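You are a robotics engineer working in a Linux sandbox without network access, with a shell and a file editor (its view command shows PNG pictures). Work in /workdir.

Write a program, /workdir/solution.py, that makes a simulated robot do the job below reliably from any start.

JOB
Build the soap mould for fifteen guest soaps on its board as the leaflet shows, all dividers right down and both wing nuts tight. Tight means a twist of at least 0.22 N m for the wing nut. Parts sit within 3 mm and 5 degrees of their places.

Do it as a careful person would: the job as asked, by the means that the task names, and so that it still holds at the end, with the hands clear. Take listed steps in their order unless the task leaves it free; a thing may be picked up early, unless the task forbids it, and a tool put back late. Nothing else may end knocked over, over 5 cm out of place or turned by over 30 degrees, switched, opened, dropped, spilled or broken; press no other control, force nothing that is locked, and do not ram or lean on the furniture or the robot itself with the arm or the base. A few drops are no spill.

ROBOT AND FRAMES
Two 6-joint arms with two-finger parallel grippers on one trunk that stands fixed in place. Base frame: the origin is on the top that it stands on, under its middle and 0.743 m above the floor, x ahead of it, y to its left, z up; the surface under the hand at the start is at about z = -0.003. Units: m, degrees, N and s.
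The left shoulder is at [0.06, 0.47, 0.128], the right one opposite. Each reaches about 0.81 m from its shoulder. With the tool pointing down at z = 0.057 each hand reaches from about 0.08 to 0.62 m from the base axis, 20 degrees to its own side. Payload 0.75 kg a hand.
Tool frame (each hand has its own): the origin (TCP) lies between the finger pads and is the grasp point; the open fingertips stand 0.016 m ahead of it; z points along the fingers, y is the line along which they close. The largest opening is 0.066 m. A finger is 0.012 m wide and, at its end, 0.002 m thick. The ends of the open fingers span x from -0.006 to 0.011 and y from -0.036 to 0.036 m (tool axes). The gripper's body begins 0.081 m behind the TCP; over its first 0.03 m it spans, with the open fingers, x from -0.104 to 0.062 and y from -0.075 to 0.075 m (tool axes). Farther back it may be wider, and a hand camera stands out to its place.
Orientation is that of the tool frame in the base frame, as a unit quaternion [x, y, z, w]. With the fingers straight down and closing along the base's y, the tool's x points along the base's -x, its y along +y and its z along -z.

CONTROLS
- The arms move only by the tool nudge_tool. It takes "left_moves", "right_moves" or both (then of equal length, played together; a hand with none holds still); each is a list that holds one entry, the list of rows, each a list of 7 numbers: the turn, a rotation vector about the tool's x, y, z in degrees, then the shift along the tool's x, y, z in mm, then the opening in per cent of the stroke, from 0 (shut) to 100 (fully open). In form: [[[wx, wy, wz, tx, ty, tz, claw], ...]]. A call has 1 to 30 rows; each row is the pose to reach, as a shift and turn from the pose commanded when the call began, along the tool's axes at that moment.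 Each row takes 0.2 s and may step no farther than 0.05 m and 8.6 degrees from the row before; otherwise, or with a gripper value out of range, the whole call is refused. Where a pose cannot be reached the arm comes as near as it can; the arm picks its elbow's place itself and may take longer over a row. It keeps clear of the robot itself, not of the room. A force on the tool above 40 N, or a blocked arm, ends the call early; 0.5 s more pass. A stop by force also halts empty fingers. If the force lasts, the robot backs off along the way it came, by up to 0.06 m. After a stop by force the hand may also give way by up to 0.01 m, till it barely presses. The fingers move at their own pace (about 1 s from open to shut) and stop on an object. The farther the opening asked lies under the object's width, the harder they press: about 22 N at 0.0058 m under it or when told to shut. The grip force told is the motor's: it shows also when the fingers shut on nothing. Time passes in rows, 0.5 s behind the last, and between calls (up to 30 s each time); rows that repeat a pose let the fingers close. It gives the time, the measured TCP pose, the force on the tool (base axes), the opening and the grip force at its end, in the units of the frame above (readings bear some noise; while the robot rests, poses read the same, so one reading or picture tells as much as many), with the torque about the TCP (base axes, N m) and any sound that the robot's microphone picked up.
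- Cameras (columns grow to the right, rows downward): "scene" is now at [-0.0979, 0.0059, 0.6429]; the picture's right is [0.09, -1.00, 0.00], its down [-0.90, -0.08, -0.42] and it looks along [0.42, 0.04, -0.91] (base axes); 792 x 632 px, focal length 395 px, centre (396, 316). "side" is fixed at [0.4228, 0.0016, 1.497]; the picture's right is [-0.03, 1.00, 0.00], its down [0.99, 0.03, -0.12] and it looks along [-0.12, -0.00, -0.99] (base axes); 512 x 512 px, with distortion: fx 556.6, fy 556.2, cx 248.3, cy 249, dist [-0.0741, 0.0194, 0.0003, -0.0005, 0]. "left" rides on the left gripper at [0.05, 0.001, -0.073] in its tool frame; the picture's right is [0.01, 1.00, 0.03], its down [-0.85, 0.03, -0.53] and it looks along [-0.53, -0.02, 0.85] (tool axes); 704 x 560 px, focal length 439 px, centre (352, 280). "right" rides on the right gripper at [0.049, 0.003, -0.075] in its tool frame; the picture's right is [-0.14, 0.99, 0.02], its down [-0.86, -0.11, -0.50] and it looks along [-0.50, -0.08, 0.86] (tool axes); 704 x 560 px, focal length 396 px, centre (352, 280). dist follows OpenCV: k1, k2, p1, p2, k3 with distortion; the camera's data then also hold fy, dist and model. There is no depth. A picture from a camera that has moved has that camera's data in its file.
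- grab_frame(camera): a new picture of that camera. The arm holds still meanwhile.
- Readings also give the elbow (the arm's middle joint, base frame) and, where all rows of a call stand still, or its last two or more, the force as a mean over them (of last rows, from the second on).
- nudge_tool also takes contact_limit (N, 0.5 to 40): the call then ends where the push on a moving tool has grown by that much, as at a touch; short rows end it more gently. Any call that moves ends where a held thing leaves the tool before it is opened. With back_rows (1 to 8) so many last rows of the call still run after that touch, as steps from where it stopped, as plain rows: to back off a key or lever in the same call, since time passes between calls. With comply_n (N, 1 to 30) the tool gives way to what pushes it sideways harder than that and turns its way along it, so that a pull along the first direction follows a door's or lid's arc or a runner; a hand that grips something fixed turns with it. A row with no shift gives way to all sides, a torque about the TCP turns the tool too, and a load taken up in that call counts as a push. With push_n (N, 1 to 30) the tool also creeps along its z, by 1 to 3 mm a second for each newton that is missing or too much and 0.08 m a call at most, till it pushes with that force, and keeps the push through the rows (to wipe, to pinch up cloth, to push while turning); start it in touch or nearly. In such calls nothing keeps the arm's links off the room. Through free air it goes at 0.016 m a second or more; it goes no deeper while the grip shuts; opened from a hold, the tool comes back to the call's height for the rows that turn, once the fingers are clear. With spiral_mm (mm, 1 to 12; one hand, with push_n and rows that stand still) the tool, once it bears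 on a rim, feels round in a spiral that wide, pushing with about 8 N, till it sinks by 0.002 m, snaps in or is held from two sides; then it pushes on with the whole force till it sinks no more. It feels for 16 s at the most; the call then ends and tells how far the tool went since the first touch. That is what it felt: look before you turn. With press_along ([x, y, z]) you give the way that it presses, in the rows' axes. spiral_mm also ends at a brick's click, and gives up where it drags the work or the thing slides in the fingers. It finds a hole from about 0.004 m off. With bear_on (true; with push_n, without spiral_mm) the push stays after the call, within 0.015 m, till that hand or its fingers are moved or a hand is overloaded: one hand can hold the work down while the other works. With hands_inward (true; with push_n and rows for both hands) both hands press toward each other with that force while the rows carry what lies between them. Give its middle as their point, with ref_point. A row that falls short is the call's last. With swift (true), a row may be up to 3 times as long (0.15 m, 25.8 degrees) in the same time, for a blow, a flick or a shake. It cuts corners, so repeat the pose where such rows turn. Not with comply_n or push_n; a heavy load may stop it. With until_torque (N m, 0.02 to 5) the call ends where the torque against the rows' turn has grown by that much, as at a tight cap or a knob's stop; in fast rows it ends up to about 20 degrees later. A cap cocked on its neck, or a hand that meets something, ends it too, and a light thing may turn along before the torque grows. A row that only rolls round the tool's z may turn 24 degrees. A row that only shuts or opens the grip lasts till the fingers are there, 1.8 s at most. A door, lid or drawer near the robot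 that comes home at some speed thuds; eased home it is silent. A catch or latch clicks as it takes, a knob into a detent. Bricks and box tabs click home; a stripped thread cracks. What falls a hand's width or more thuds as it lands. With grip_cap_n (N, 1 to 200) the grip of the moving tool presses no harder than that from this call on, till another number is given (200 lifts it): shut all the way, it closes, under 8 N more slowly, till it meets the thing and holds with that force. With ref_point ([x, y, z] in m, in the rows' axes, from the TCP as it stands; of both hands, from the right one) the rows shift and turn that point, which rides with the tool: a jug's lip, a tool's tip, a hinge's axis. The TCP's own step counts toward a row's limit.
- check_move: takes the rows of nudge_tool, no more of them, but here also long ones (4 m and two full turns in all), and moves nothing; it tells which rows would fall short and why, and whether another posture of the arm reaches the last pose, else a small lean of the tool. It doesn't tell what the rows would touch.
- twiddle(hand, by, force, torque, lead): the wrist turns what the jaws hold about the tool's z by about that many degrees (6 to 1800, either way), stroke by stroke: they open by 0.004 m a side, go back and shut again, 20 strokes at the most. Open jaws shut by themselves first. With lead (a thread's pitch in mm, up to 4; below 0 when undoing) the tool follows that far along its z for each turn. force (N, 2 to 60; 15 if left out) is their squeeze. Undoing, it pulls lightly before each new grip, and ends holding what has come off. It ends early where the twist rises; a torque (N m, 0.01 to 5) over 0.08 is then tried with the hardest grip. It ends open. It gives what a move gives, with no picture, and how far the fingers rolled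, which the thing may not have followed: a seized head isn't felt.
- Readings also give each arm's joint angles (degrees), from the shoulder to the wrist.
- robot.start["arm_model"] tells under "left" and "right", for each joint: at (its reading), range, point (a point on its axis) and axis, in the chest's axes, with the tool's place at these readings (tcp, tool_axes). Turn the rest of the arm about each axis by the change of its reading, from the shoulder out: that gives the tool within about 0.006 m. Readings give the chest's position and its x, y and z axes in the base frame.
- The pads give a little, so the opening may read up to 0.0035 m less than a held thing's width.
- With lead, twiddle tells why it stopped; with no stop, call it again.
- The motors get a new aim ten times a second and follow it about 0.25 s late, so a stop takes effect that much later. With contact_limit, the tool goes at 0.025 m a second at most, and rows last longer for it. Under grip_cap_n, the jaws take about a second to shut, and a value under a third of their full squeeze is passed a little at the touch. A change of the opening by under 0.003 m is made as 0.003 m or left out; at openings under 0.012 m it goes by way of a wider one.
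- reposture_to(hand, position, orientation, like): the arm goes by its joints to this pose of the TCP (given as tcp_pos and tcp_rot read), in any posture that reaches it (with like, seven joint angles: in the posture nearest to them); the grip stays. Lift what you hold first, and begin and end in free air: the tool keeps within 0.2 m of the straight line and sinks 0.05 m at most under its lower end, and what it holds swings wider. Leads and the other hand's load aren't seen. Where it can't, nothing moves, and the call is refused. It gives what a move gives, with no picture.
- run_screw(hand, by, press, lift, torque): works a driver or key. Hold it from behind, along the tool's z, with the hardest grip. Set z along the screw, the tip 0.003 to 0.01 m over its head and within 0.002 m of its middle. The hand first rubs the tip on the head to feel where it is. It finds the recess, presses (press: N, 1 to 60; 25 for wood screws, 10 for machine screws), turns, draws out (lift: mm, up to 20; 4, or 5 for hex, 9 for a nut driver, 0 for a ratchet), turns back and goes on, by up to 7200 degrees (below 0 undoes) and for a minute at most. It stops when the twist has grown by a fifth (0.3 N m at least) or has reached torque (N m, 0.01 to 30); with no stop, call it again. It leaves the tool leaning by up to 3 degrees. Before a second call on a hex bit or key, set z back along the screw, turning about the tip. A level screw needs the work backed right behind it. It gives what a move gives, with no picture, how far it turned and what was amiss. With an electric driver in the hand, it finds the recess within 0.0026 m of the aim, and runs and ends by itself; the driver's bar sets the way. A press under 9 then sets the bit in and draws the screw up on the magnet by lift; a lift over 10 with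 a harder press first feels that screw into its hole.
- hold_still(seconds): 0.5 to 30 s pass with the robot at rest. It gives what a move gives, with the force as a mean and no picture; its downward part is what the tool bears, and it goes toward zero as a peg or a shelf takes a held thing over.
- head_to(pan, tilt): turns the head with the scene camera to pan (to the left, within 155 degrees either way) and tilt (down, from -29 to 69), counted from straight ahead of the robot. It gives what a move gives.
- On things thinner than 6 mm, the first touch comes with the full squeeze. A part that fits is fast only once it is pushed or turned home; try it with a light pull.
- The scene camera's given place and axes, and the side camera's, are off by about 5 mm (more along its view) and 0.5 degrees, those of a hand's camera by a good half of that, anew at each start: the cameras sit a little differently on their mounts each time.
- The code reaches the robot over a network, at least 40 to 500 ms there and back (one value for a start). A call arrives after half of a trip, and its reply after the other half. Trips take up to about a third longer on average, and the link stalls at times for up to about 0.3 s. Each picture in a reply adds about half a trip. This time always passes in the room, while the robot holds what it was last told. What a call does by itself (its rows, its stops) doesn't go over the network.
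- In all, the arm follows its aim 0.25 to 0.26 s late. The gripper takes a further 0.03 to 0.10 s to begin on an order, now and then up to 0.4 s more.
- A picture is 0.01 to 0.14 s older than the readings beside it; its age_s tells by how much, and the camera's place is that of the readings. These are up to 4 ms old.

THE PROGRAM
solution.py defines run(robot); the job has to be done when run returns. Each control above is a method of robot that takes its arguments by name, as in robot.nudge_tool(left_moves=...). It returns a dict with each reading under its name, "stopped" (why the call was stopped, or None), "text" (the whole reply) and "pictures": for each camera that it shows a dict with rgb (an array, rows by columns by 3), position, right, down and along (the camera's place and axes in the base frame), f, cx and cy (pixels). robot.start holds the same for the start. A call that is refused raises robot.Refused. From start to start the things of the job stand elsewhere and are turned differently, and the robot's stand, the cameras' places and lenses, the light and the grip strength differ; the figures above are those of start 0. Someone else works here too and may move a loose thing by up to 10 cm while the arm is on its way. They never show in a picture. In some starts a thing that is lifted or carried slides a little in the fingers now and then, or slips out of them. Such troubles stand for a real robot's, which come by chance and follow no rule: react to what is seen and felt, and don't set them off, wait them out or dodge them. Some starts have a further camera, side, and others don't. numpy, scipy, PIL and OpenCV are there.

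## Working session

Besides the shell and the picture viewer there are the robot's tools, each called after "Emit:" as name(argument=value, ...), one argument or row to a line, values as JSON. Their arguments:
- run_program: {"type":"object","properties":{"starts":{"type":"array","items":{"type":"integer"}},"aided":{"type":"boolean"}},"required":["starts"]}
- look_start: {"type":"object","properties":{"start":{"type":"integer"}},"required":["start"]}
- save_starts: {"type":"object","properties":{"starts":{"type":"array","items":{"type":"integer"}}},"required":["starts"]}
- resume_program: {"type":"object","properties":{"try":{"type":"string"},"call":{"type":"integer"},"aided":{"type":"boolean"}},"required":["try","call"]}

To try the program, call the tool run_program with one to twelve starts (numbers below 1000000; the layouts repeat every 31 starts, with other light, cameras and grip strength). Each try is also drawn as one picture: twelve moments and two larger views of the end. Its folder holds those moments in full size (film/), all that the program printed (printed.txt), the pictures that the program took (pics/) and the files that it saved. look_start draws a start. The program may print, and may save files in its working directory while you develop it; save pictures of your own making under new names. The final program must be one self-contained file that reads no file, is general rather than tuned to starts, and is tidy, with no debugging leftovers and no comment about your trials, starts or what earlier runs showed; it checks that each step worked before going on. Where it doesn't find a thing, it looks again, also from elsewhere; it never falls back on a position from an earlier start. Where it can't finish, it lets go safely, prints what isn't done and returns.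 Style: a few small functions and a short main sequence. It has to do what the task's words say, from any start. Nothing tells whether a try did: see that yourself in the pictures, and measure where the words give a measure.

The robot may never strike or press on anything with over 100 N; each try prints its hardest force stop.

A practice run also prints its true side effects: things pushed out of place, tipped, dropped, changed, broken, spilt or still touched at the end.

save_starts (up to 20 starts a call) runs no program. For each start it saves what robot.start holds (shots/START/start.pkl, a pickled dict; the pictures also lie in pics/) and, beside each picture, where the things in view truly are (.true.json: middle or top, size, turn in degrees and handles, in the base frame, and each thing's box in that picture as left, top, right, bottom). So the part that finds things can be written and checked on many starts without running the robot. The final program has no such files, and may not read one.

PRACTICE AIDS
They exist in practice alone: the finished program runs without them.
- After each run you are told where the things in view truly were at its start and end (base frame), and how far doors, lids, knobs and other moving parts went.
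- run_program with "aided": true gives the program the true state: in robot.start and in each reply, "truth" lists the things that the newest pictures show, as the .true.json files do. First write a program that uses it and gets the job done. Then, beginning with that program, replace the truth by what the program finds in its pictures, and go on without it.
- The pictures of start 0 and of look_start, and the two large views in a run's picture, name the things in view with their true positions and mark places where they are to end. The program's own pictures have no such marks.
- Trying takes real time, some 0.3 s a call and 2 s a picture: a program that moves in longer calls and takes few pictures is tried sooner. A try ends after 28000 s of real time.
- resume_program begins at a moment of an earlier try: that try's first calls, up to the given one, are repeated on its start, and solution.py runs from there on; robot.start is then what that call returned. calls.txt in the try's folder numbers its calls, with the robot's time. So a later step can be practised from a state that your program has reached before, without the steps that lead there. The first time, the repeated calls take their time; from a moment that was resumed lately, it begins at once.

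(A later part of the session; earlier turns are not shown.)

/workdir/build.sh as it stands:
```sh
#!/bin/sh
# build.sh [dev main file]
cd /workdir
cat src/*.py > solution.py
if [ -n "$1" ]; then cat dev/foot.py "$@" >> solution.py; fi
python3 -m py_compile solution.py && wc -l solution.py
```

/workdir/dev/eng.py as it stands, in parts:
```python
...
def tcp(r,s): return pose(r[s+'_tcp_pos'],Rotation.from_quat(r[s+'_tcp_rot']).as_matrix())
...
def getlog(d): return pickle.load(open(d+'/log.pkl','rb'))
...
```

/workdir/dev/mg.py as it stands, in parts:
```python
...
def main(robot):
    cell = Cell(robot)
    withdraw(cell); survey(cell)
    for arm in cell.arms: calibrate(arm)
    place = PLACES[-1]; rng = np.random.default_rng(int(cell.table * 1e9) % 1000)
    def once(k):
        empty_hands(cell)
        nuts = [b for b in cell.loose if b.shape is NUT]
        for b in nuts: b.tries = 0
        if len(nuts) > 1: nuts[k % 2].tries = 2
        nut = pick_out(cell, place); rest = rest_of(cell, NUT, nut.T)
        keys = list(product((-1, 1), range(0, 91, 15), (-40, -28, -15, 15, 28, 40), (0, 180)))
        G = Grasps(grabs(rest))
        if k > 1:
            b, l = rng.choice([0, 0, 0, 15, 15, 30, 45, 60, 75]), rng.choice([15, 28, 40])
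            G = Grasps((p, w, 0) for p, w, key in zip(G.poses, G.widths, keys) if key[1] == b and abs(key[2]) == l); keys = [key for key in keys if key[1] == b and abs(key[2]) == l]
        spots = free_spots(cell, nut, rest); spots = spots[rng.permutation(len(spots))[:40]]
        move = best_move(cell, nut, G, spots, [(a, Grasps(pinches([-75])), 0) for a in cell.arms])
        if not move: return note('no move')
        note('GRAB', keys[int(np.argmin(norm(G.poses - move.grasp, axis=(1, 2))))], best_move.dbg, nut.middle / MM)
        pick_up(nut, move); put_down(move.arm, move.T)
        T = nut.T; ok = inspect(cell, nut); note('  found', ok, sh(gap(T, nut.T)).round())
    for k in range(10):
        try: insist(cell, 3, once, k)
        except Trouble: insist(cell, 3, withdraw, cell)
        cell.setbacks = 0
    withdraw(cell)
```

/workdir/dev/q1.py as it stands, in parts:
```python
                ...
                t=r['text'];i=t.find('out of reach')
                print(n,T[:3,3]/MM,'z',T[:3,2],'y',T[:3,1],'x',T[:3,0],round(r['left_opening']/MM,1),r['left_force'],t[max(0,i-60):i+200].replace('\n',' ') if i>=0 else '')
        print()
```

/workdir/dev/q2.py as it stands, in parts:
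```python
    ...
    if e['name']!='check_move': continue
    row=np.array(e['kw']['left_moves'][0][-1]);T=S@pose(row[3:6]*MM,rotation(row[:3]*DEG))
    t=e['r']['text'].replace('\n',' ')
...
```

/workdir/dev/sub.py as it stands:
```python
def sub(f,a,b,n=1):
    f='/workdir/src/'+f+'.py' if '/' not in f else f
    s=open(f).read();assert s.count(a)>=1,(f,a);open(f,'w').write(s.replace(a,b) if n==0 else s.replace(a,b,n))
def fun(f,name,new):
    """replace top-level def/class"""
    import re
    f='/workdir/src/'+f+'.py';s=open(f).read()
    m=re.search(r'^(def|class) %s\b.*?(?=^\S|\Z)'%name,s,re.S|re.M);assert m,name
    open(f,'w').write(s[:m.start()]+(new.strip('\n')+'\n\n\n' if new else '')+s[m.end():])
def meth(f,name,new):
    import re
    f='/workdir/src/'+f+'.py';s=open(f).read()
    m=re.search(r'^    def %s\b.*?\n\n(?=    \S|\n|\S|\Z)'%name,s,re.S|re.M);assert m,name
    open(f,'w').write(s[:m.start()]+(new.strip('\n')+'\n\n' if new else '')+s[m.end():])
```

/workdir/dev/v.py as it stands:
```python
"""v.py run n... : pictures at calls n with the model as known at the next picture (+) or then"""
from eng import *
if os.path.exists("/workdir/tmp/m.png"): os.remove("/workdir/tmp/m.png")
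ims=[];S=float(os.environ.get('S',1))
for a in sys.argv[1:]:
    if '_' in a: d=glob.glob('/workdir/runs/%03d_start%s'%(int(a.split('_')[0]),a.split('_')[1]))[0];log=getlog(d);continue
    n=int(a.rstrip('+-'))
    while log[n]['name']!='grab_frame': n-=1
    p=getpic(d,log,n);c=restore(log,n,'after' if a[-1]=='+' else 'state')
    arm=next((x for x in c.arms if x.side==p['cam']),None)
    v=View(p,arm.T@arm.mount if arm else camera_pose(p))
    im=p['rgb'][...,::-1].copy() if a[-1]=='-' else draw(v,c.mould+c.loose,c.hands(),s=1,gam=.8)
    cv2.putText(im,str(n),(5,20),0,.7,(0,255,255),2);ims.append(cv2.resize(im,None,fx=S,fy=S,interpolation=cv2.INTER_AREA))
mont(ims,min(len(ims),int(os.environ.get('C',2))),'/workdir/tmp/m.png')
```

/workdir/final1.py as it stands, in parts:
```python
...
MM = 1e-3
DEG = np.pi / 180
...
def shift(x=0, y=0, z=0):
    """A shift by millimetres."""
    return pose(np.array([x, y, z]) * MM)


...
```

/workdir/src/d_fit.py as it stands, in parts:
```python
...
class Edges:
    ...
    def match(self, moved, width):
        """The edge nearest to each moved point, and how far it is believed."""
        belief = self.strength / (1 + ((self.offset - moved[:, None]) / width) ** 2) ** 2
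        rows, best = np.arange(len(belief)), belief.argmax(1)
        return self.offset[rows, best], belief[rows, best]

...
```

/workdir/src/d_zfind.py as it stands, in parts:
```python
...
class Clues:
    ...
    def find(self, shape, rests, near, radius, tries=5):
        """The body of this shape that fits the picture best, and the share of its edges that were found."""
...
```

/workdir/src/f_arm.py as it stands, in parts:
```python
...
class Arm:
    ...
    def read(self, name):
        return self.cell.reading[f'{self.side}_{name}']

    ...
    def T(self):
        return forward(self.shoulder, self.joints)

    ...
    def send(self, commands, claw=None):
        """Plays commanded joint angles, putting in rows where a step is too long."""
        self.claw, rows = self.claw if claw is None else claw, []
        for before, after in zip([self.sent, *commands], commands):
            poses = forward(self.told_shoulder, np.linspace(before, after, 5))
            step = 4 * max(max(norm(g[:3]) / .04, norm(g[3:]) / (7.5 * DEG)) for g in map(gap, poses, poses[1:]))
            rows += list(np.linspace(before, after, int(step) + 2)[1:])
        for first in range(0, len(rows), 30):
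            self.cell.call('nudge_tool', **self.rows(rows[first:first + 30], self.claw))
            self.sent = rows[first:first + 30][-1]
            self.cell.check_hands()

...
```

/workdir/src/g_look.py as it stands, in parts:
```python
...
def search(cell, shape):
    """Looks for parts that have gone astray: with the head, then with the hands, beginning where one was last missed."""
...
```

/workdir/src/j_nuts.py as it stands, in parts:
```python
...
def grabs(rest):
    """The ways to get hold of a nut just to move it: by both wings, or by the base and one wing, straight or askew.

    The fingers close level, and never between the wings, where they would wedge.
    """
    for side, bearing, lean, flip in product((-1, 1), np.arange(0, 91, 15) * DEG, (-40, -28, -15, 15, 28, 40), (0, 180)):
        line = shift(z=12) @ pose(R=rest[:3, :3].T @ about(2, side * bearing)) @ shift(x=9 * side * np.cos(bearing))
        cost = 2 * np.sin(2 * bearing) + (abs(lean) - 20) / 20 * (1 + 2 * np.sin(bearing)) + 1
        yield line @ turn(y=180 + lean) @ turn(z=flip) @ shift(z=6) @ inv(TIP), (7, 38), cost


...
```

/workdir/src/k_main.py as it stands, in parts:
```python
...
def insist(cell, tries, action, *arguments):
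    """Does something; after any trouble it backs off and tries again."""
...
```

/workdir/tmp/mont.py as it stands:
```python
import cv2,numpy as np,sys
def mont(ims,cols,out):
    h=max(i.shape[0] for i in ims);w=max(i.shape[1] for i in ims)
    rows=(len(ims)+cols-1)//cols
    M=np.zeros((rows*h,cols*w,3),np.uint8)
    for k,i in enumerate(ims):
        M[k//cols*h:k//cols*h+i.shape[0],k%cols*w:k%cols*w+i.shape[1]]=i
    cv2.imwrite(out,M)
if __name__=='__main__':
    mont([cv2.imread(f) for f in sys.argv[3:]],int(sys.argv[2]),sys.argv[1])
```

Emit:
run_program(
  starts=[19,0,2,8,12,21],
)

```text
start 19: the program ran to its end; ended at 938 s after 514 calls; force stops 0; side effects: none; picture: runs/051_start19/film.png
truly, at the start (base frame, m): long wall middle [0.312, 0.259, 0.018], turned -9.0 degrees; end wall middle [0.467, -0.022, 0.018], turned -73.0 degrees; long wall middle [0.443, 0.277, 0.018], turned -21.0 degrees; end wall middle [0.433, -0.147, 0.018], turned -15.0 degrees; long divider middle [0.292, -0.192, 0.025], turned -9.0 degrees; long divider middle [0.263, -0.223, 0.025], turned -10.0 degrees; short divider middle [0.281, -0.263, 0.025], turned -9.0 degrees; short divider middle [0.275, -0.299, 0.025], turned -9.0 degrees; short divider middle [0.269, -0.334, 0.025], turned -9.0 degrees; short divider middle [0.263, -0.37, 0.025], turned -9.0 degrees; clamp bar middle [0.469, 0.353, 0.006], turned -100.0 degrees; clamp bar middle [0.541, 0.514, 0.006], turned 43.0 degrees; wing nut middle [0.184, 0.398, 0.002], turned -167.0 degrees; wing nut middle [0.325, 0.413, 0.002], turned 25.0 degrees; leaflet middle [0.63, -0.102, 0.128], turned -101.0 degrees; cornflower jar middle [0.566, -0.441, 0.052], turned -147.0 degrees
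truly, at the end (base frame, m): long wall middle [0.312, 0.259, 0.018], turned -9.0 degrees; end wall middle [0.467, -0.022, 0.018], turned -73.0 degrees; long wall middle [0.443, 0.277, 0.018], turned -21.0 degrees; end wall middle [0.433, -0.147, 0.018], turned -15.0 degrees; long divider middle [0.292, -0.192, 0.025], turned -9.0 degrees; long divider middle [0.263, -0.223, 0.025], turned -10.0 degrees; short divider middle [0.281, -0.263, 0.025], turned -9.0 degrees; short divider middle [0.275, -0.299, 0.025], turned -9.0 degrees; short divider middle [0.269, -0.334, 0.025], turned -9.0 degrees; short divider middle [0.263, -0.37, 0.025], turned -9.0 degrees; clamp bar middle [0.469, 0.353, 0.006], turned -100.0 degrees; clamp bar middle [0.541, 0.514, 0.006], turned 43.0 degrees; wing nut middle [0.154, 0.191, 0.002], turned -72.0 degrees; wing nut middle [0.106, 0.117, 0.002], turned -136.0 degrees; cornflower jar middle [0.566, -0.441, 0.052], turned -147.0 degrees; soap flake jar middle [0.594, -0.566, 0.052], turned -174.0 degrees
Trying again: stopped in row 6 (left hand): the held thing left the tool; the commanded pose is now the measured one.
Trying again: stopped in row 3 (left hand): the held thing left the tool; the commanded pose is now the measured one.

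start 0: the program ran to its end; ended at 1011 s after 770 calls; force stops 0; side effects: none; picture: runs/051_start0/film.png
truly, at the start (base frame, m): long wall middle [0.265, 0.217, 0.019], turned -2.0 degrees; end wall middle [0.42, 0.001, 0.019], turned 78.0 degrees; long wall middle [0.339, 0.278, 0.019], turned 10.0 degrees; end wall middle [0.413, -0.164, 0.019], turned 31.0 degrees; long divider middle [0.316, -0.226, 0.027], turned 1.0 degrees; long divider middle [0.316, -0.262, 0.027], turned 1.0 degrees; short divider middle [0.317, -0.298, 0.027], turned 1.0 degrees; short divider middle [0.318, -0.334, 0.027], turned 1.0 degrees; short divider middle [0.318, -0.37, 0.027], turned 1.0 degrees; short divider middle [0.319, -0.406, 0.027], turned 1.0 degrees; clamp bar middle [0.364, 0.357, 0.007], turned 95.0 degrees; clamp bar middle [0.308, 0.469, 0.007], turned 76.0 degrees; wing nut middle [0.111, 0.342, 0.003], turned -139.0 degrees; wing nut middle [0.186, 0.316, 0.003], turned 96.0 degrees; leaflet middle [0.618, 0.03, 0.129], turned -85.0 degrees; cornflower jar middle [0.603, -0.378, 0.053], turned -115.0 degrees
truly, at the end (base frame, m): long wall middle [0.265, 0.217, 0.019], turned -2.0 degrees; end wall middle [0.42, 0.001, 0.019], turned 78.0 degrees; long wall middle [0.339, 0.278, 0.019], turned 10.0 degrees; end wall middle [0.413, -0.164, 0.019], turned 31.0 degrees; long divider middle [0.316, -0.226, 0.027], turned 1.0 degrees; long divider middle [0.316, -0.262, 0.027], turned 1.0 degrees; short divider middle [0.317, -0.298, 0.027], turned 1.0 degrees; short divider middle [0.318, -0.334, 0.027], turned 1.0 degrees; short divider middle [0.318, -0.37, 0.027], turned 1.0 degrees; short divider middle [0.319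, -0.406, 0.027], turned 1.0 degrees; clamp bar middle [0.364, 0.357, 0.007], turned 95.0 degrees; clamp bar middle [0.308, 0.469, 0.007], turned 76.0 degrees; wing nut middle [0.111, 0.107, 0.003], turned -65.0 degrees; wing nut middle [0.106, -0.156, 0.003], turned -148.0 degrees; cornflower jar middle [0.603, -0.378, 0.053], turned -115.0 degrees
Trying again: stopped in row 9 (right hand): the held thing left the tool; the commanded pose is now the measured one.

start 2: the program ran to its end; ended at 992 s after 575 calls; force stops 0; side effects: none; picture: runs/051_start2/film.png
truly, at the start (base frame, m): long wall middle [0.389, 0.291, 0.015], turned -18.0 degrees; end wall middle [0.435, 0.091, 0.015], turned 130.0 degrees; long wall middle [0.438, 0.379, 0.015], turned -5.0 degrees; end wall middle [0.449, -0.057, 0.015], turned 14.0 degrees; long divider middle [0.317, -0.122, 0.022], turned -2.0 degrees; long divider middle [0.316, -0.158, 0.022], turned -2.0 degrees; short divider middle [0.315, -0.194, 0.022], turned -2.0 degrees; short divider middle [0.314, -0.23, 0.022], turned -2.0 degrees; short divider middle [0.313, -0.266, 0.022], turned -2.0 degrees; short divider middle [0.312, -0.302, 0.022], turned -2.0 degrees; clamp bar middle [0.405, 0.426, 0.003], turned -91.0 degrees; clamp bar middle [0.437, 0.547, 0.003], turned -5.0 degrees; wing nut middle [0.196, 0.5, -0.001], turned 35.0 degrees; wing nut middle [0.181, 0.554, -0.001], turned -29.0 degrees; leaflet middle [0.638, 0.092, 0.125], turned -91.0 degrees
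truly, at the end (base frame, m): long wall middle [0.389, 0.291, 0.015], turned -18.0 degrees; end wall middle [0.435, 0.091, 0.015], turned 130.0 degrees; long wall middle [0.438, 0.379, 0.015], turned -5.0 degrees; end wall middle [0.449, -0.057, 0.015], turned 14.0 degrees; long divider middle [0.317, -0.122, 0.022], turned -2.0 degrees; long divider middle [0.316, -0.158, 0.022], turned -2.0 degrees; short divider middle [0.315, -0.194, 0.022], turned -2.0 degrees; short divider middle [0.314, -0.23, 0.022], turned -2.0 degrees; short divider middle [0.313, -0.266, 0.022], turned -2.0 degrees; short divider middle [0.312, -0.302, 0.022], turned -2.0 degrees; clamp bar middle [0.405, 0.426, 0.003], turned -91.0 degrees; clamp bar middle [0.437, 0.547, 0.003], turned -5.0 degrees; wing nut middle [0.16, 0.074, -0.002], turned -14.0 degrees; wing nut middle [0.172, 0.224, 0.002], turned 176.0 degrees
Trying again: stopped in row 2 (left hand): the held thing left the tool; the commanded pose is now the measured one.
Trying again: the fingers did not close on the part 2.0.
Trying again: no wing nut is to be found.

start 8: the program ran to its end; ended at 1239 s after 637 calls; force stops 0; side effects: none; picture: runs/051_start8/film.png
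truly, at the start (base frame, m): long wall middle [0.294, 0.273, 0.016], turned 13.0 degrees; end wall middle [0.441, 0.117, 0.016], turned -139.0 degrees; long wall middle [0.346, 0.348, 0.016], turned -176.0 degrees; end wall middle [0.462, -0.081, 0.016], turned 46.0 degrees; long divider middle [0.351, -0.163, 0.023], turned 8.0 degrees; long divider middle [0.356, -0.199, 0.023], turned 8.0 degrees; short divider middle [0.361, -0.235, 0.023], turned 8.0 degrees; short divider middle [0.371, -0.27, 0.023], turned 9.0 degrees; short divider middle [0.372, -0.306, 0.023], turned 8.0 degrees; short divider middle [0.377, -0.342, 0.023], turned 8.0 degrees; clamp bar middle [0.373, 0.412, 0.004], turned -69.0 degrees; clamp bar middle [0.297, 0.485, 0.004], turned -89.0 degrees; wing nut middle [0.098, 0.346, 0.0], turned 50.0 degrees; wing nut middle [0.25, 0.406, 0.0], turned 42.0 degrees; leaflet middle [0.625, 0.103, 0.126], turned -82.0 degrees; cornflower jar middle [0.669, -0.292, 0.05], turned -126.0 degrees
truly, at the end (base frame, m): long wall middle [0.294, 0.273, 0.016], turned 13.0 degrees; end wall middle [0.441, 0.117, 0.016], turned -139.0 degrees; long wall middle [0.346, 0.348, 0.016], turned -176.0 degrees; end wall middle [0.462, -0.081, 0.016], turned 46.0 degrees; long divider middle [0.351, -0.163, 0.023], turned 8.0 degrees; long divider middle [0.356, -0.199, 0.023], turned 8.0 degrees; short divider middle [0.361, -0.235, 0.023], turned 8.0 degrees; short divider middle [0.371, -0.27, 0.023], turned 9.0 degrees; short divider middle [0.372, -0.306, 0.023], turned 8.0 degrees; short divider middle [0.377, -0.342, 0.023], turned 8.0 degrees; clamp bar middle [0.373, 0.412, 0.004], turned -69.0 degrees; clamp bar middle [0.297, 0.485, 0.004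], turned -89.0 degrees; wing nut middle [0.162, 0.089, 0.004], turned 169.0 degrees; wing nut middle [0.127, -0.025, -0.001], turned 111.0 degrees
Trying again: stopped in row 3 (left hand): the held thing left the tool; the commanded pose is now the measured one.
Trying again: stopped in row 5 (left hand): the held thing left the tool; the commanded pose is now the measured one.
Trying again: the fingers did not close on the part 0.0.
Trying again: the fingers did not close on the part 2.2.

start 12: the program ran to its end; ended at 871 s after 575 calls; force stops 0; side effects: none; picture: runs/051_start12/film.png
truly, at the start (base frame, m): long wall middle [0.304, 0.228, 0.015], turned 12.0 degrees; end wall middle [0.418, 0.086, 0.015], turned 97.0 degrees; long wall middle [0.325, 0.297, 0.015], turned 7.0 degrees; end wall middle [0.482, -0.096, 0.015], turned 71.0 degrees; long divider middle [0.384, -0.204, 0.022], turned 8.0 degrees; long divider middle [0.389, -0.24, 0.022], turned 8.0 degrees; short divider middle [0.394, -0.275, 0.022], turned 8.0 degrees; short divider middle [0.399, -0.311, 0.022], turned 8.0 degrees; short divider middle [0.405, -0.346, 0.022], turned 8.0 degrees; short divider middle [0.41, -0.382, 0.022], turned 8.0 degrees; clamp bar middle [0.303, 0.354, 0.003], turned -85.0 degrees; clamp bar middle [0.322, 0.472, 0.003], turned 61.0 degrees; wing nut middle [0.059, 0.241, -0.001], turned -13.0 degrees; wing nut middle [0.069, 0.338, -0.001], turned 102.0 degrees; leaflet middle [0.684, -0.012, 0.125], turned -81.0 degrees
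truly, at the end (base frame, m): long wall middle [0.304, 0.228, 0.015], turned 12.0 degrees; end wall middle [0.418, 0.086, 0.015], turned 97.0 degrees; long wall middle [0.325, 0.297, 0.015], turned 7.0 degrees; end wall middle [0.482, -0.096, 0.015], turned 71.0 degrees; long divider middle [0.384, -0.204, 0.022], turned 8.0 degrees; long divider middle [0.389, -0.24, 0.022], turned 8.0 degrees; short divider middle [0.394, -0.275, 0.022], turned 8.0 degrees; short divider middle [0.399, -0.311, 0.022], turned 8.0 degrees; short divider middle [0.405, -0.346, 0.022], turned 8.0 degrees; short divider middle [0.41, -0.382, 0.022], turned 8.0 degrees; clamp bar middle [0.303, 0.354, 0.003], turned -85.0 degrees; clamp bar middle [0.322, 0.472, 0.003], turned 61.0 degrees; wing nut middle [0.142, -0.087, -0.002], turned -86.0 degrees; wing nut middle [0.133, 0.133, -0.001], turned 101.0 degrees

start 21: the program ran to its end; ended at 1124 s after 776 calls; force stops 0; side effects: none; picture: runs/051_start21/film.png
truly, at the start (base frame, m): long wall middle [0.227, 0.249, 0.017], turned 6.0 degrees; end wall middle [0.387, 0.113, 0.017], turned -97.0 degrees; long wall middle [0.35, 0.322, 0.017], turned -168.0 degrees; end wall middle [0.433, 0.147, 0.017], turned -78.0 degrees; long divider middle [0.329, -0.195, 0.025], turned 6.0 degrees; long divider middle [0.329, -0.231, 0.025], turned 6.0 degrees; short divider middle [0.333, -0.266, 0.025], turned 6.0 degrees; short divider middle [0.337, -0.302, 0.025], turned 6.0 degrees; short divider middle [0.34, -0.338, 0.025], turned 6.0 degrees; short divider middle [0.344, -0.374, 0.025], turned 6.0 degrees; clamp bar middle [0.416, 0.395, 0.005], turned 106.0 degrees; clamp bar middle [0.261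, 0.505, 0.005], turned 19.0 degrees; wing nut middle [0.063, 0.337, 0.002], turned 5.0 degrees; wing nut middle [0.196, 0.373, 0.002], turned 47.0 degrees; leaflet middle [0.597, 0.088, 0.127], turned -82.0 degrees
truly, at the end (base frame, m): long wall middle [0.227, 0.249, 0.017], turned 6.0 degrees; end wall middle [0.387, 0.113, 0.017], turned -97.0 degrees; long wall middle [0.35, 0.322, 0.017], turned -168.0 degrees; end wall middle [0.433, 0.147, 0.017], turned -78.0 degrees; long divider middle [0.329, -0.195, 0.025], turned 6.0 degrees; long divider middle [0.329, -0.231, 0.025], turned 6.0 degrees; short divider middle [0.333, -0.266, 0.025], turned 6.0 degrees; short divider middle [0.337, -0.302, 0.025], turned 6.0 degrees; short divider middle [0.34, -0.338, 0.025], turned 6.0 degrees; short divider middle [0.344, -0.374, 0.025], turned 6.0 degrees; clamp bar middle [0.416, 0.395, 0.005], turned 106.0 degrees; clamp bar middle [0.261, 0.505, 0.005], turned 19.0 degrees; wing nut middle [0.135, 0.052, 0.001], turned -174.0 degrees; wing nut middle [0.162, 0.115, 0.005], turned -39.0 degrees
Trying again: the fingers did not close on the part 0.0.
Trying again: the fingers did not close on the part 0.0.
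Trying again: the fingers did not close on the part 0.0.
Trying again: stopped in row 5 (left hand): the held thing left the tool; the commanded pose is now the measured one.
```

```bash
cd /workdir && cat > dev/gs.py <<'E'
import sys,glob,re
L=[]
for f in sorted(glob.glob('/workdir/runs/%s_*/notes.txt'%sys.argv[1])):
    s=open(f).read();k=0
    for b in re.split(r'(?=^\d+: GRAB)',s,flags=re.M)[1:]:
        g=re.match(r'(\d+): GRAB \[(\S+) (\S+) (\S+) (\S+)\] (\S+) \[(\S+) (\S+)',b);k+=1
        grip=re.search(r'grip (\S+) \[.*?\] \[\S+ \S+ (\S+)\]',b);t=re.search(r'TROUBLE \S+ \d (.*)',b);fo=re.search(r'found (\S+)',b)
        res='ok' if fo and fo[1]=='True' and (not t or t.start()>fo.start()) else 'notfound' if fo and (not t or t.start()>fo.start()) else 'LEFT' if 'left the' in t[1] else 'MISS' if 'close' in t[1] else t[1][:30]
        L.append((int(g[3]),abs(int(g[4])),int(g[4])*int(g[2]),'%s%s %s'%(grip and grip[1],'w' if grip and float(grip[2])<-.3 else 's' if grip and float(grip[2])>.9 else '',res)+(' first' if k==1 else '')+(' @%s:%s'%(f.split('start')[1].split('/')[0],g[1]) if res!='ok' else '')))
from itertools import groupby
for key,v in groupby(sorted(L),lambda x:x[:3]): print(key[0],key[2],'|'.join(x[3] for x in v))
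E
python3 dev/gs.py 051
```

```text
0 -15 10.4 ok|10.5 ok|12.2 ok first|12.7 ok|13.0 ok|13.3 ok|13.7w ok|14.1w ok
0 15 .00 MISS @8:578|10.2 ok|10.2 ok|10.2 ok|10.2 ok first|10.3 ok
0 -28 11.9 LEFT @8:339|12.7 ok|13.3 ok
0 28 10.4 ok
0 -40 11.7w ok|12.1 ok|12.5 ok|12.8 ok|13.3w ok|18.4 LEFT @0:694
0 40 10.1 ok|10.1 ok|10.1 ok|10.2 ok|11.0w ok
15 -15 13.4 ok|18.0 ok
15 15 .00 MISS @21:643|10.8w ok|2.0w MISS @2:477|65.3s the part is no longer where it @2:523
15 28 .00 MISS @21:475
15 -40 12.1 ok|12.6 ok|12.7 ok|13.6 ok|17.6 ok
30 -15 24.5 LEFT @8:268
30 -28 14.6w ok|15.0w ok
30 -40 11.9 ok
30 40 .00 MISS @21:445
45 15 28.2 ok|28.4 ok
45 -28 28.3 ok
45 28 .00 LEFT @2:429|28.3 ok|9.5 LEFT @21:717
45 -40 13.4 ok
45 40 27.7 ok
60 15 27.3 ok|27.7w ok|28.4 ok
60 -28 27.5 ok|29.4 LEFT @19:284
60 -40 27.4 ok|27.7w ok|30.1 LEFT @19:359
75 -15 33.8 ok first
75 -28 2.2 MISS @8:614
90 -15 34.4 ok first|34.5 ok|34.5 ok first
90 15 34.6 ok|34.6 ok first
```

```bash
cd /workdir && for f in runs/051_*/notes.txt; do grep -A3 "GRAB \[-\?1 0 " $f | grep -v "best_fit\|^--" | sed 's/^[0-9]*: *//' | awk '/GRAB/{printf "\n%s %s %s %s", $2,$3,$4,$5} /grip/{printf " %s",$2} /found/{$1="";printf "%s",$0}'; done | grep "^\[-\?1 0" | sort -k3,3n
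```

```text
[-1 0 -40 0] 11.0 True [2.0 9.0 1.0 -.00 .00 -39.0]
[-1 0 -40 180] 10.1 True [-4.0 -23.0 -.00 .00 .00 -59.0]
[-1 0 -40 180] 10.2 True [14.0 -14.0 -2.0 .00 -.00 -55.0]
[1 0 -40 0] 11.7 True [11.0 3.0 -4.0 -.00 -.00 33.0]
[1 0 -40 0] 12.8 True [8.0 8.0 1.0 -27.0 6.0 34.0]
[1 0 -40 180] 18.4
[-1 0 -15 180] .00
[-1 0 -15 180] 10.2 True [-14.0 .00 .00 .00 .00 -53.0]
[-1 0 -15 180] 10.2 True [17.0 -7.0 -.00 .00 -.00 -58.0]
[-1 0 -15 180] 10.2 True [6.0 12.0 -4.0 .00 .00 -46.0]
[-1 0 -15 180] 10.3 True [14.0 9.0 -1.0 .00 -.00 -54.0]
[1 0 -15 180] 12.2 True [-12.0 -5.0 1.0 -.00 -.00 36.0]
[1 0 -15 180] 12.7 True [11.0 5.0 -1.0 .00 -.00 36.0]
[-1 0 15 0] 10.4 True [-10.0 -9.0 -2.0 .00 .00 -49.0]
[-1 0 15 0] 10.5 True [15.0 -8.0 -.00 -.00 -.00 -47.0]
[-1 0 15 0] 13.0 True [2.0 8.0 -.00 -.00 .00 -25.0]
[-1 0 15 0] 13.3 True [9.0 5.0 .00 .00 -.00 -32.0]
[-1 0 15 0] 13.7 True [6.0 -3.0 -4.0 -27.0 -6.0 -33.0]
[-1 0 15 0] 14.1 True [5.0 -8.0 -1.0 .00 .00 -29.0]
[1 0 15 0] 10.2 True [-11.0 8.0 -3.0 .00 .00 50.0]
[-1 0 28 0] 11.9
[-1 0 28 0] 12.7 True [-10.0 3.0 1.0 -.00 .00 -37.0]
[-1 0 28 0] 13.3 True [-2.0 -9.0 6.0 20.0 -19.0 -26.0]
[1 0 28 0] 10.4 True [-13.0 -8.0 -1.0 -.00 -.00 55.0]
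[-1 0 40 180] 12.1 True [3.0 -10.0 1.0 27.0 -5.0 -22.0]
[-1 0 40 180] 12.5 True [-5.0 -7.0 -.00 -.00 .00 -35.0]
[-1 0 40 180] 13.3 True [-6.0 -3.0 -2.0 -.00 .00 -24.0]
[1 0 40 0] 10.1 True [2.0 14.0 -1.0 -.00 -.00 45.0]
[1 0 40 180] 10.1 True [-9.0 14.0 -1.0 -.00 -.00 52.0]
```

```bash
cd /workdir/dev && cat > e4.py <<'E'
from sub import *
sub('j_nuts',"shift(x=9 * side * np.cos(bearing))","shift(x=5 * side * np.sin(2 * bearing) ** 3)")
sub('/workdir/dev/mg.py',"rng.choice([0, 0, 0, 15, 15, 30, 45, 60, 75])","rng.choice([0, 0, 15])")
sub('/workdir/dev/mg.py',"range(10)","range(26)")
E
python3 e4.py; cd .. && ./build.sh dev/mg.py
```

```text
1922 solution.py
```

Emit:
run_program(
  starts=[1011,1042],
)

```text
start 1011: the program ran to its end; ended at 1918 s after 1358 calls; force stops 1, the hardest at 40 N; side effects: none; picture: runs/052_start1011/film.png
truly, at the start (base frame, m): long wall middle [0.312, 0.259, 0.014], turned -9.0 degrees; end wall middle [0.467, -0.022, 0.014], turned -73.0 degrees; long wall middle [0.443, 0.277, 0.014], turned -21.0 degrees; end wall middle [0.433, -0.147, 0.014], turned -15.0 degrees; long divider middle [0.292, -0.192, 0.021], turned -9.0 degrees; long divider middle [0.263, -0.223, 0.021], turned -10.0 degrees; short divider middle [0.281, -0.263, 0.021], turned -9.0 degrees; short divider middle [0.275, -0.299, 0.021], turned -9.0 degrees; short divider middle [0.269, -0.334, 0.021], turned -9.0 degrees; short divider middle [0.263, -0.37, 0.021], turned -9.0 degrees; clamp bar middle [0.469, 0.353, 0.002], turned -100.0 degrees; clamp bar middle [0.541, 0.514, 0.002], turned 43.0 degrees; wing nut middle [0.184, 0.398, -0.002], turned -167.0 degrees; wing nut middle [0.325, 0.413, -0.002], turned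 25.0 degrees; leaflet middle [0.63, -0.102, 0.124], turned -101.0 degrees; cornflower jar middle [0.566, -0.441, 0.048], turned -147.0 degrees
truly, at the end (base frame, m): long wall middle [0.312, 0.259, 0.014], turned -9.0 degrees; end wall middle [0.467, -0.022, 0.014], turned -73.0 degrees; long wall middle [0.443, 0.277, 0.014], turned -21.0 degrees; end wall middle [0.433, -0.147, 0.014], turned -15.0 degrees; long divider middle [0.292, -0.192, 0.021], turned -9.0 degrees; long divider middle [0.263, -0.223, 0.021], turned -10.0 degrees; short divider middle [0.281, -0.263, 0.021], turned -9.0 degrees; short divider middle [0.275, -0.299, 0.021], turned -9.0 degrees; short divider middle [0.269, -0.334, 0.021], turned -9.0 degrees; short divider middle [0.263, -0.37, 0.021], turned -9.0 degrees; clamp bar middle [0.469, 0.353, 0.002], turned -100.0 degrees; clamp bar middle [0.541, 0.514, 0.002], turned 43.0 degrees; wing nut middle [0.182, 0.192, 0.003], turned -103.0 degrees; wing nut middle [0.161, 0.191, 0.001], turned 55.0 degrees; cornflower jar middle [0.566, -0.441, 0.048], turned -147.0 degrees; soap flake jar middle [0.594, -0.567, 0.048], turned -174.0 degrees
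Trying again: stopped in row 1 (left hand): the force on the tool passed its limit at 40 N (the readings are from after the stop); the commanded pose is now the measured one.
Trying again: the part is no longer where it was.
Trying again: the part has slipped out of the fingers.
Trying again: no wing nut is to be found.
Trying again: the part is no longer where it was.
Trying again: the part is no longer where it was.

start 1042: the program ran to its end; ended at 2750 s after 1154 calls; force stops 1, the hardest at 40 N; side effects: mould nut0 on the floor; picture: runs/052_start1042/film.png
truly, at the start (base frame, m): long wall middle [0.312, 0.259, 0.018], turned -9.0 degrees; end wall middle [0.467, -0.022, 0.018], turned -73.0 degrees; long wall middle [0.443, 0.277, 0.018], turned -21.0 degrees; end wall middle [0.433, -0.147, 0.018], turned -15.0 degrees; long divider middle [0.292, -0.192, 0.025], turned -9.0 degrees; long divider middle [0.263, -0.223, 0.025], turned -10.0 degrees; short divider middle [0.281, -0.263, 0.025], turned -9.0 degrees; short divider middle [0.275, -0.299, 0.025], turned -9.0 degrees; short divider middle [0.269, -0.334, 0.025], turned -9.0 degrees; short divider middle [0.263, -0.37, 0.025], turned -9.0 degrees; clamp bar middle [0.469, 0.353, 0.006], turned -100.0 degrees; clamp bar middle [0.541, 0.514, 0.006], turned 43.0 degrees; wing nut middle [0.184, 0.398, 0.002], turned -167.0 degrees; wing nut middle [0.325, 0.413, 0.002], turned 25.0 degrees; leaflet middle [0.63, -0.102, 0.128], turned -101.0 degrees; cornflower jar middle [0.566, -0.441, 0.052], turned -147.0 degrees
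truly, at the end (base frame, m): long wall middle [0.312, 0.259, 0.018], turned -9.0 degrees; end wall middle [0.467, -0.022, 0.018], turned -73.0 degrees; long wall middle [0.444, 0.277, 0.018], turned -21.0 degrees; end wall middle [0.433, -0.147, 0.018], turned -15.0 degrees; long divider middle [0.292, -0.192, 0.025], turned -9.0 degrees; long divider middle [0.263, -0.223, 0.025], turned -10.0 degrees; short divider middle [0.281, -0.263, 0.025], turned -9.0 degrees; short divider middle [0.275, -0.299, 0.025], turned -9.0 degrees; short divider middle [0.269, -0.334, 0.025], turned -9.0 degrees; short divider middle [0.263, -0.37, 0.025], turned -9.0 degrees; clamp bar middle [0.469, 0.353, 0.006], turned -100.0 degrees; clamp bar middle [0.541, 0.514, 0.006], turned 43.0 degrees; wing nut middle [-1.177, 0.12, -0.738], turned -136.0 degrees; wing nut middle [0.136, 0.059, 0.002], turned -106.0 degrees; cornflower jar middle [0.566, -0.441, 0.052], turned -147.0 degrees; soap flake jar middle [0.594, -0.566, 0.052], turned -174.0 degrees
Trying again: stopped in row 1 (left hand): the force on the tool passed its limit at 40 N (the readings are from after the stop); the commanded pose is now the measured one.
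Trying again: stopped in row 6 (left hand): the held thing left the tool; the commanded pose is now the measured one.
Trying again: the part is no longer where it was.
Trying again: no wing nut is to be found.
Trying again: no wing nut is to be found.
Trying again: no wing nut is to be found.
Trying again: no wing nut is to be found.
Trying again: no wing nut is to be found.
Trying again: no wing nut is to be found.
Trying again: no wing nut is to be found.
Trying again: no wing nut is to be found.
Trying again: no wing nut is to be found.
```

```bash
cd /workdir && python3 dev/gs.py 052
```

```text
0 -15 17.9 ok
0 15 11.0 notfound @1042:354|11.5 ok|12.5 ok|18.4 ok|21.6 notfound @1042:665|65.8s the part is no longer where it @1011:1339
0 -28 12.0 notfound @1011:995|17.3 ok|18.1 ok|21.4 ok|22.4 ok
0 28 12.2 ok|12.6 stopped in row 1 (left hand):  first @1011:141|17.6 ok first|18.2 ok|18.4 ok
0 -40 13.4w ok|17.0 ok|19.5 ok
0 40 13.3 stopped in row 1 (left hand):  @1042:224|15.0 ok|15.8 ok|24.8 the part has slipped out of th @1011:1208|26.2 ok|65.9 the part is no longer where it @1042:643
15 -15 13.6w ok|17.9 ok|19.5 ok
15 15 12.5 ok
15 28 12.5 notfound @1011:1185|17.6 ok|18.6 ok|24.6 ok
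15 -40 13.6 ok|16.6 LEFT @1042:277|65.8s the part is no longer where it @1011:1307
15 40 13.8 ok
90 -15 33.4 ok|33.4 ok
90 15 34.6 ok|65.9 the part is no longer where it @1011:281
```

```bash
cd /workdir/dev && grep -A8 "^354: GRAB\|^665: GRAB\|^224: GRAB" ../runs/052_start1042/notes.txt | cut -c1-130; grep -A5 "^141: GRAB\|^995: GRAB" ../runs/052_start1011/notes.txt | cut -c1-130; S=.55 C=3 python3 v.py 52_1042 372- 684- 52_1011 1013-
```

```text
224: GRAB [-1 0 -40 0] 3.0 [112.5 166.9 .54]
233:   grip 13.3 [1.5 2.1 10.0] [.00 1.0 .00]
240: STOPPED stopped in row 1 (left hand): the force on the tool passed its limit at 40 N (the readings are from after the stop); 
240: TROUBLE once 1 stopped in row 1 (left hand): the force on the tool passed its limit at 40 N (the readings
254: GRAB [-1 0 28 0] .43 [110.4 173.2 .19]
263:   grip 17.3 [.20 4.4 -.50] [.00 1.0 .00]
273:   found True [-3.0 1.0 -3.0 .00 .00 15.0]
277: GRAB [1 15 -40 180] .50 [175.8 195.9 .49]
285:   grip 16.6 [-1.7 -3.6 10.1] [.00 1.0 .00]
--
354: GRAB [-1 0 -15 180] .37 [150.0 103.2 1.0]
363:   grip 11.0 [.70 4.7 12.0] [.00 1.0 .00]
374: best_fit .01 .48
376: best_fit .00 .48
376:   found False [.00 .00 .00 .00 .00 .00]
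383: GRAB [-1 0 28 0] .50 [148.5 199.5 -1.3]
392:   grip 21.4 [1.2 -5.0 4.1] [.00 1.0 .00]
402:   found True [-9.0 -7.0 -1.0 .00 -.00 14.0]
404: best_fit .01 .48
--
665: GRAB [-1 0 -15 0] 2.5 [119.5 -1.2 3.1]
674:   grip 21.6 [1.6 1.9 9.0] [.00 1.0 .00]
687: best_fit -.00 .48
689: best_fit -.00 .48
689:   found False [.00 .00 .00 .00 .00 .00]
691: best_fit -.00 .48
693: best_fit -.00 .48
693: LETDOWN [137.6 -11.0 2.1]
696: find 0 None None
141: GRAB [-1 0 -28 180] 2.5 [184.8 399.0 -11.4]
144: best_fit .80 .74
150:   grip 12.6 [-4.6 -.50 4.5] [.00 1.0 .00]
159: STOPPED stopped in row 1 (left hand): the force on the tool passed its limit at 40 N (the readings are from after the stop); 
159: TROUBLE once 1 stopped in row 1 (left hand): the force on the tool passed its limit at 40 N (the readings
221: GRAB [1 90 -15 180] .77 [151.7 185.0 -9.8]
--
995: GRAB [-1 0 28 0] .42 [117.3 106.2 -10.4]
1003:   grip 12.0 [2.9 -2.5 10.2] [.00 1.0 .00]
1015: best_fit -.00 .48
1017: best_fit -.00 .48
1017:   found False [.00 .00 .00 .00 .00 .00]
1029: GRAB [-1 15 -28 180] .77 [178.3 72.0 -14.0]
```

View /workdir/tmp/m.png

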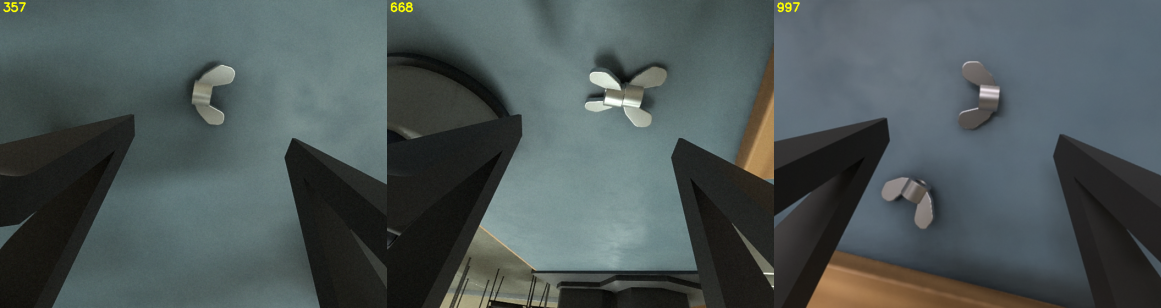

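```bash
cd /workdir/dev && cat > q6.py <<'E'
from eng import *
for a,lo,hi in (('052_start1042',235,241),('052_start1011',153,160),('052_start1042',366,373)):
    log=getlog('/workdir/runs/'+a)
    for n in range(lo,hi):
        e=log[n]
        if e['name']=='nudge_tool':
            r=e['r'];T=tcp(r,'left');print(n,T[:3,3]/MM,round(r['left_opening']/MM,1),round(e['kw']['left_moves'][0][-1][6]),r['left_force'],r['text'][r['text'].find('sound'):][:60] if 'sound' in r['text'] else '')
    print()
E
python3 q6.py; cat > e5.py <<'E'
from sub import *
sub('j_nuts',"shift(x=5 * side * np.sin(2 * bearing) ** 3)","shift(x=10 * side * np.cos(bearing))")
sub('j_nuts',"np.arange(0, 91, 15) * DEG","np.arange(-45, 91, 15) * DEG")
sub('j_nuts',"cost = 2 * np.sin(2 * bearing) + (abs(lean) - 20) / 20 * (1 + 2 * np.sin(bearing)) + 1","cost = 2 * abs(np.sin(2 * bearing)) + (abs(lean) - 20) / 20 * (1 + 2 * abs(np.sin(bearing))) + 1")
sub('/workdir/dev/mg.py',"rng.choice([0, 0, 15])","rng.choice([-15, -30, -45])")
sub('/workdir/dev/mg.py',"range(0, 91, 15)","range(-45, 91, 15)")
sub('/workdir/dev/mg.py',"range(26)","range(28)")
sub('/workdir/dev/mg.py',"        except Trouble: insist(cell, 3, withdraw, cell)","        except Trouble: break")
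E
python3 e5.py; cd .. && ./build.sh dev/mg.py
```

```text
235 [120.8 167.3  41.7] 9.8 0 [-6.9, 7.8, 1.3] 
236 [119.6 168.4  19. ] 9.8 0 [4.3, -0.5, 9.4] 
237 [120.1 166.7  18.8] 9.8 0 [-7.0, 13.5, 10.1] 
238 [120.3 166.   18.6] 9.8 0 [2.7, 0.1, 16.0] 
239 [120.  165.6  18.3] 9.8 0 [-0.6, 4.0, 19.4] 
240 [119.2 166.7  14. ] 25.3 39 [1.0, -1.6, -4.9] 

153 [158.2 189.9 101.3] 11.2 0 [-0.6, 8.4, 0.1] 
154 [155.5 204.4  34.7] 11.2 0 [0.4, 8.3, 2.8] 
155 [155.8 203.3  12.7] 11.0 0 [-2.3, -1.2, 7.0] 
156 [155.9 200.7  11.3] 11.0 0 [-2.4, 10.3, 1.4] 
157 [156.2 202.2   9.3] 11.0 0 [0.3, -1.9, 6.2] 
158 [156.2 202.1   8.5] 11.0 0 [-2.0, 2.2, 12.5] 
159 [156.  202.6   7.7] 26.7 41 [0.9, 2.7, -1.3] 

366 [166.1 104.2  17.9] 10.9 0 [1.0, -2.5, 5.1] 
367 [165.9 104.9  15.6] 10.9 0 [0.5, -2.6, 5.1] 
368 [165.9 104.6  13.8] 10.9 0 [0.2, -2.2, 6.7] 
369 [165.9 104.3  11.9] 10.9 0 [-0.4, -2.1, 6.4] 
370 [166.5 105.   10.9] 26.9 41 [0.5, -2.4, 6.8] 
371 [152.7 103.4  58.1] 26.9 41 [0.9, -0.6, -8.9] 
372 [146.6 103.7 132.7] 65.8 100 [1.1, -3.8, -6.4] 

1922 solution.py
```

Emit:
run_program(
  starts=[1011,1042],
)

```text
start 1011: the program ran to its end; ended at 1179 s after 625 calls; force stops 0; side effects: none; picture: runs/053_start1011/film.png
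truly, at the start (base frame, m): long wall middle [0.312, 0.259, 0.014], turned -9.0 degrees; end wall middle [0.467, -0.022, 0.014], turned -73.0 degrees; long wall middle [0.443, 0.277, 0.014], turned -21.0 degrees; end wall middle [0.433, -0.147, 0.014], turned -15.0 degrees; long divider middle [0.292, -0.192, 0.021], turned -9.0 degrees; long divider middle [0.263, -0.223, 0.021], turned -10.0 degrees; short divider middle [0.281, -0.263, 0.021], turned -9.0 degrees; short divider middle [0.275, -0.299, 0.021], turned -9.0 degrees; short divider middle [0.269, -0.334, 0.021], turned -9.0 degrees; short divider middle [0.263, -0.37, 0.021], turned -9.0 degrees; clamp bar middle [0.469, 0.353, 0.002], turned -100.0 degrees; clamp bar middle [0.541, 0.514, 0.002], turned 43.0 degrees; wing nut middle [0.184, 0.398, -0.002], turned -167.0 degrees; wing nut middle [0.325, 0.413, -0.002], turned 25.0 degrees; leaflet middle [0.63, -0.102, 0.124], turned -101.0 degrees; cornflower jar middle [0.566, -0.441, 0.048], turned -147.0 degrees
truly, at the end (base frame, m): long wall middle [0.312, 0.259, 0.014], turned -9.0 degrees; end wall middle [0.467, -0.022, 0.014], turned -73.0 degrees; long wall middle [0.443, 0.277, 0.014], turned -21.0 degrees; end wall middle [0.433, -0.147, 0.014], turned -15.0 degrees; long divider middle [0.292, -0.192, 0.021], turned -9.0 degrees; long divider middle [0.263, -0.223, 0.021], turned -10.0 degrees; short divider middle [0.281, -0.263, 0.021], turned -9.0 degrees; short divider middle [0.275, -0.299, 0.021], turned -9.0 degrees; short divider middle [0.269, -0.334, 0.021], turned -9.0 degrees; short divider middle [0.263, -0.37, 0.021], turned -9.0 degrees; clamp bar middle [0.469, 0.353, 0.002], turned -100.0 degrees; clamp bar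 middle [0.541, 0.514, 0.002], turned 43.0 degrees; wing nut middle [0.12, 0.072, 0.001], turned 14.0 degrees; wing nut middle [0.152, 0.183, -0.002], turned -54.0 degrees; cornflower jar middle [0.566, -0.441, 0.048], turned -147.0 degrees; soap flake jar middle [0.594, -0.567, 0.048], turned -174.0 degrees
Trying again: no wing nut is to be found.
Trying again: no wing nut is to be found.

start 1042: the program ran to its end; ended at 1941 s after 1049 calls; force stops 0; side effects: none; picture: runs/053_start1042/film.png
truly, at the start (base frame, m): long wall middle [0.312, 0.259, 0.018], turned -9.0 degrees; end wall middle [0.467, -0.022, 0.018], turned -73.0 degrees; long wall middle [0.443, 0.277, 0.018], turned -21.0 degrees; end wall middle [0.433, -0.147, 0.018], turned -15.0 degrees; long divider middle [0.292, -0.192, 0.025], turned -9.0 degrees; long divider middle [0.263, -0.223, 0.025], turned -10.0 degrees; short divider middle [0.281, -0.263, 0.025], turned -9.0 degrees; short divider middle [0.275, -0.299, 0.025], turned -9.0 degrees; short divider middle [0.269, -0.334, 0.025], turned -9.0 degrees; short divider middle [0.263, -0.37, 0.025], turned -9.0 degrees; clamp bar middle [0.469, 0.353, 0.006], turned -100.0 degrees; clamp bar middle [0.541, 0.514, 0.006], turned 43.0 degrees; wing nut middle [0.184, 0.398, 0.002], turned -167.0 degrees; wing nut middle [0.325, 0.413, 0.002], turned 25.0 degrees; leaflet middle [0.63, -0.102, 0.128], turned -101.0 degrees; cornflower jar middle [0.566, -0.441, 0.052], turned -147.0 degrees
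truly, at the end (base frame, m): long wall middle [0.312, 0.259, 0.018], turned -9.0 degrees; end wall middle [0.467, -0.022, 0.018], turned -73.0 degrees; long wall middle [0.443, 0.277, 0.018], turned -21.0 degrees; end wall middle [0.433, -0.147, 0.018], turned -15.0 degrees; long divider middle [0.292, -0.192, 0.025], turned -9.0 degrees; long divider middle [0.263, -0.223, 0.025], turned -10.0 degrees; short divider middle [0.281, -0.263, 0.025], turned -9.0 degrees; short divider middle [0.275, -0.299, 0.025], turned -9.0 degrees; short divider middle [0.269, -0.334, 0.025], turned -9.0 degrees; short divider middle [0.263, -0.37, 0.025], turned -9.0 degrees; clamp bar middle [0.469, 0.353, 0.006], turned -100.0 degrees; clamp bar middle [0.541, 0.514, 0.006], turned 43.0 degrees; wing nut middle [0.152, 0.177, 0.001], turned -64.0 degrees; wing nut middle [0.127, 0.011, 0.002], turned -36.0 degrees; cornflower jar middle [0.566, -0.441, 0.052], turned -147.0 degrees; soap flake jar middle [0.594, -0.566, 0.052], turned -174.0 degrees
```

```bash
cd /workdir && python3 dev/gs.py 053
```

```text
-45 -15 11.8 ok|12.3 ok
-45 15 9.9w ok
-45 -28 13.1w ok
-45 28 10.1 ok
-45 -40 11.4w ok|13.0 ok
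-45 40 9.9 ok
-30 -15 11.0 ok
-30 -28 12.3 ok|12.5 ok|13.4 ok
-30 28 10.1 ok
-30 -40 10.9 ok|12.3 ok|12.5w ok|12.6w ok
-30 40 10.2 ok
-15 -15 10.4 ok|11.5 ok|12.2 ok|12.2 ok|12.3 ok|12.5w ok
-15 15 10.1w notfound @1011:508
-15 -40 12.5w ok|13.0 ok|13.0 ok|13.0 ok
-15 40 10.1 ok|10.1w ok|10.2 ok|10.2 ok|11.5 ok
0 15 10.2 ok first|10.4 ok first
90 15 34.6 ok|34.6 ok
```

```bash
cd /workdir/dev && sed -n '/^508: GRAB/,$p' ../runs/053_start1011/notes.txt | cut -c1-110 | head -40; S=.6 C=3 python3 v.py 53_1011 529+ 531+ 560+
```

```text
508: GRAB [1 -15 15 0] .57 [129.1 50.3 -9.1]
516:   grip 10.1 [-.60 -.30 .90] [.00 .89 -.45]
528: best_fit .30 .48
530: best_fit .40 .48
530:   found False [.00 .00 .00 .00 .00 .00]
532: GRAB [-1 -30 -40 180] 1.4 [342.8 409.4 -8.2]
540:   grip 10.2 [8.3 6.2 13.3] [.00 1.0 .00]
552:   found True [-1.0 -12.0 -2.0 .00 .00 -21.0]
555: best_fit .31 .48
557: best_fit .42 .48
557: LETDOWN [124.9 70.8 -9.7]
560: find .82 [165.5 -216.2 -5.5] [.00 .00 1.0]
563: best_fit .34 .68
563: LETDOWN [165.5 -216.2 -5.5]
567: find .85 [121.2 68.2 -5.0] [.00 .00 1.0]
569: best_fit .36 .48
569: LETDOWN [121.2 68.2 -5.0]
572: find .79 [171.6 -221.1 -4.8] [.00 .00 1.0]
575: best_fit .35 .60
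575: LETDOWN [171.6 -221.1 -4.8]
575: TROUBLE once 1 no wing nut is to be found
579: best_fit .40 .48
581: best_fit .37 .48
581: LETDOWN [124.9 70.8 -9.7]
585: find .85 [121.0 68.2 -5.0] [.00 .00 1.0]
587: best_fit .41 .48
587: LETDOWN [121.0 68.2 -5.0]
590: find .76 [171.6 -220.7 -4.8] [.00 .00 1.0]
592: best_fit .22 .78
592: LETDOWN [171.6 -220.7 -4.8]
595: find .76 [171.3 -220.8 -4.9] [.00 .00 1.0]
598: best_fit .39 .66
598: LETDOWN [171.3 -220.8 -4.9]
598: TROUBLE once 2 no wing nut is to be found
603: best_fit .39 .48
605: best_fit .38 .48
605: LETDOWN [124.9 70.8 -9.7]
608: find .84 [121.1 68.2 -5.0] [.00 .00 1.0]
611: best_fit .37 .48
611: LETDOWN [121.1 68.2 -5.0]
```

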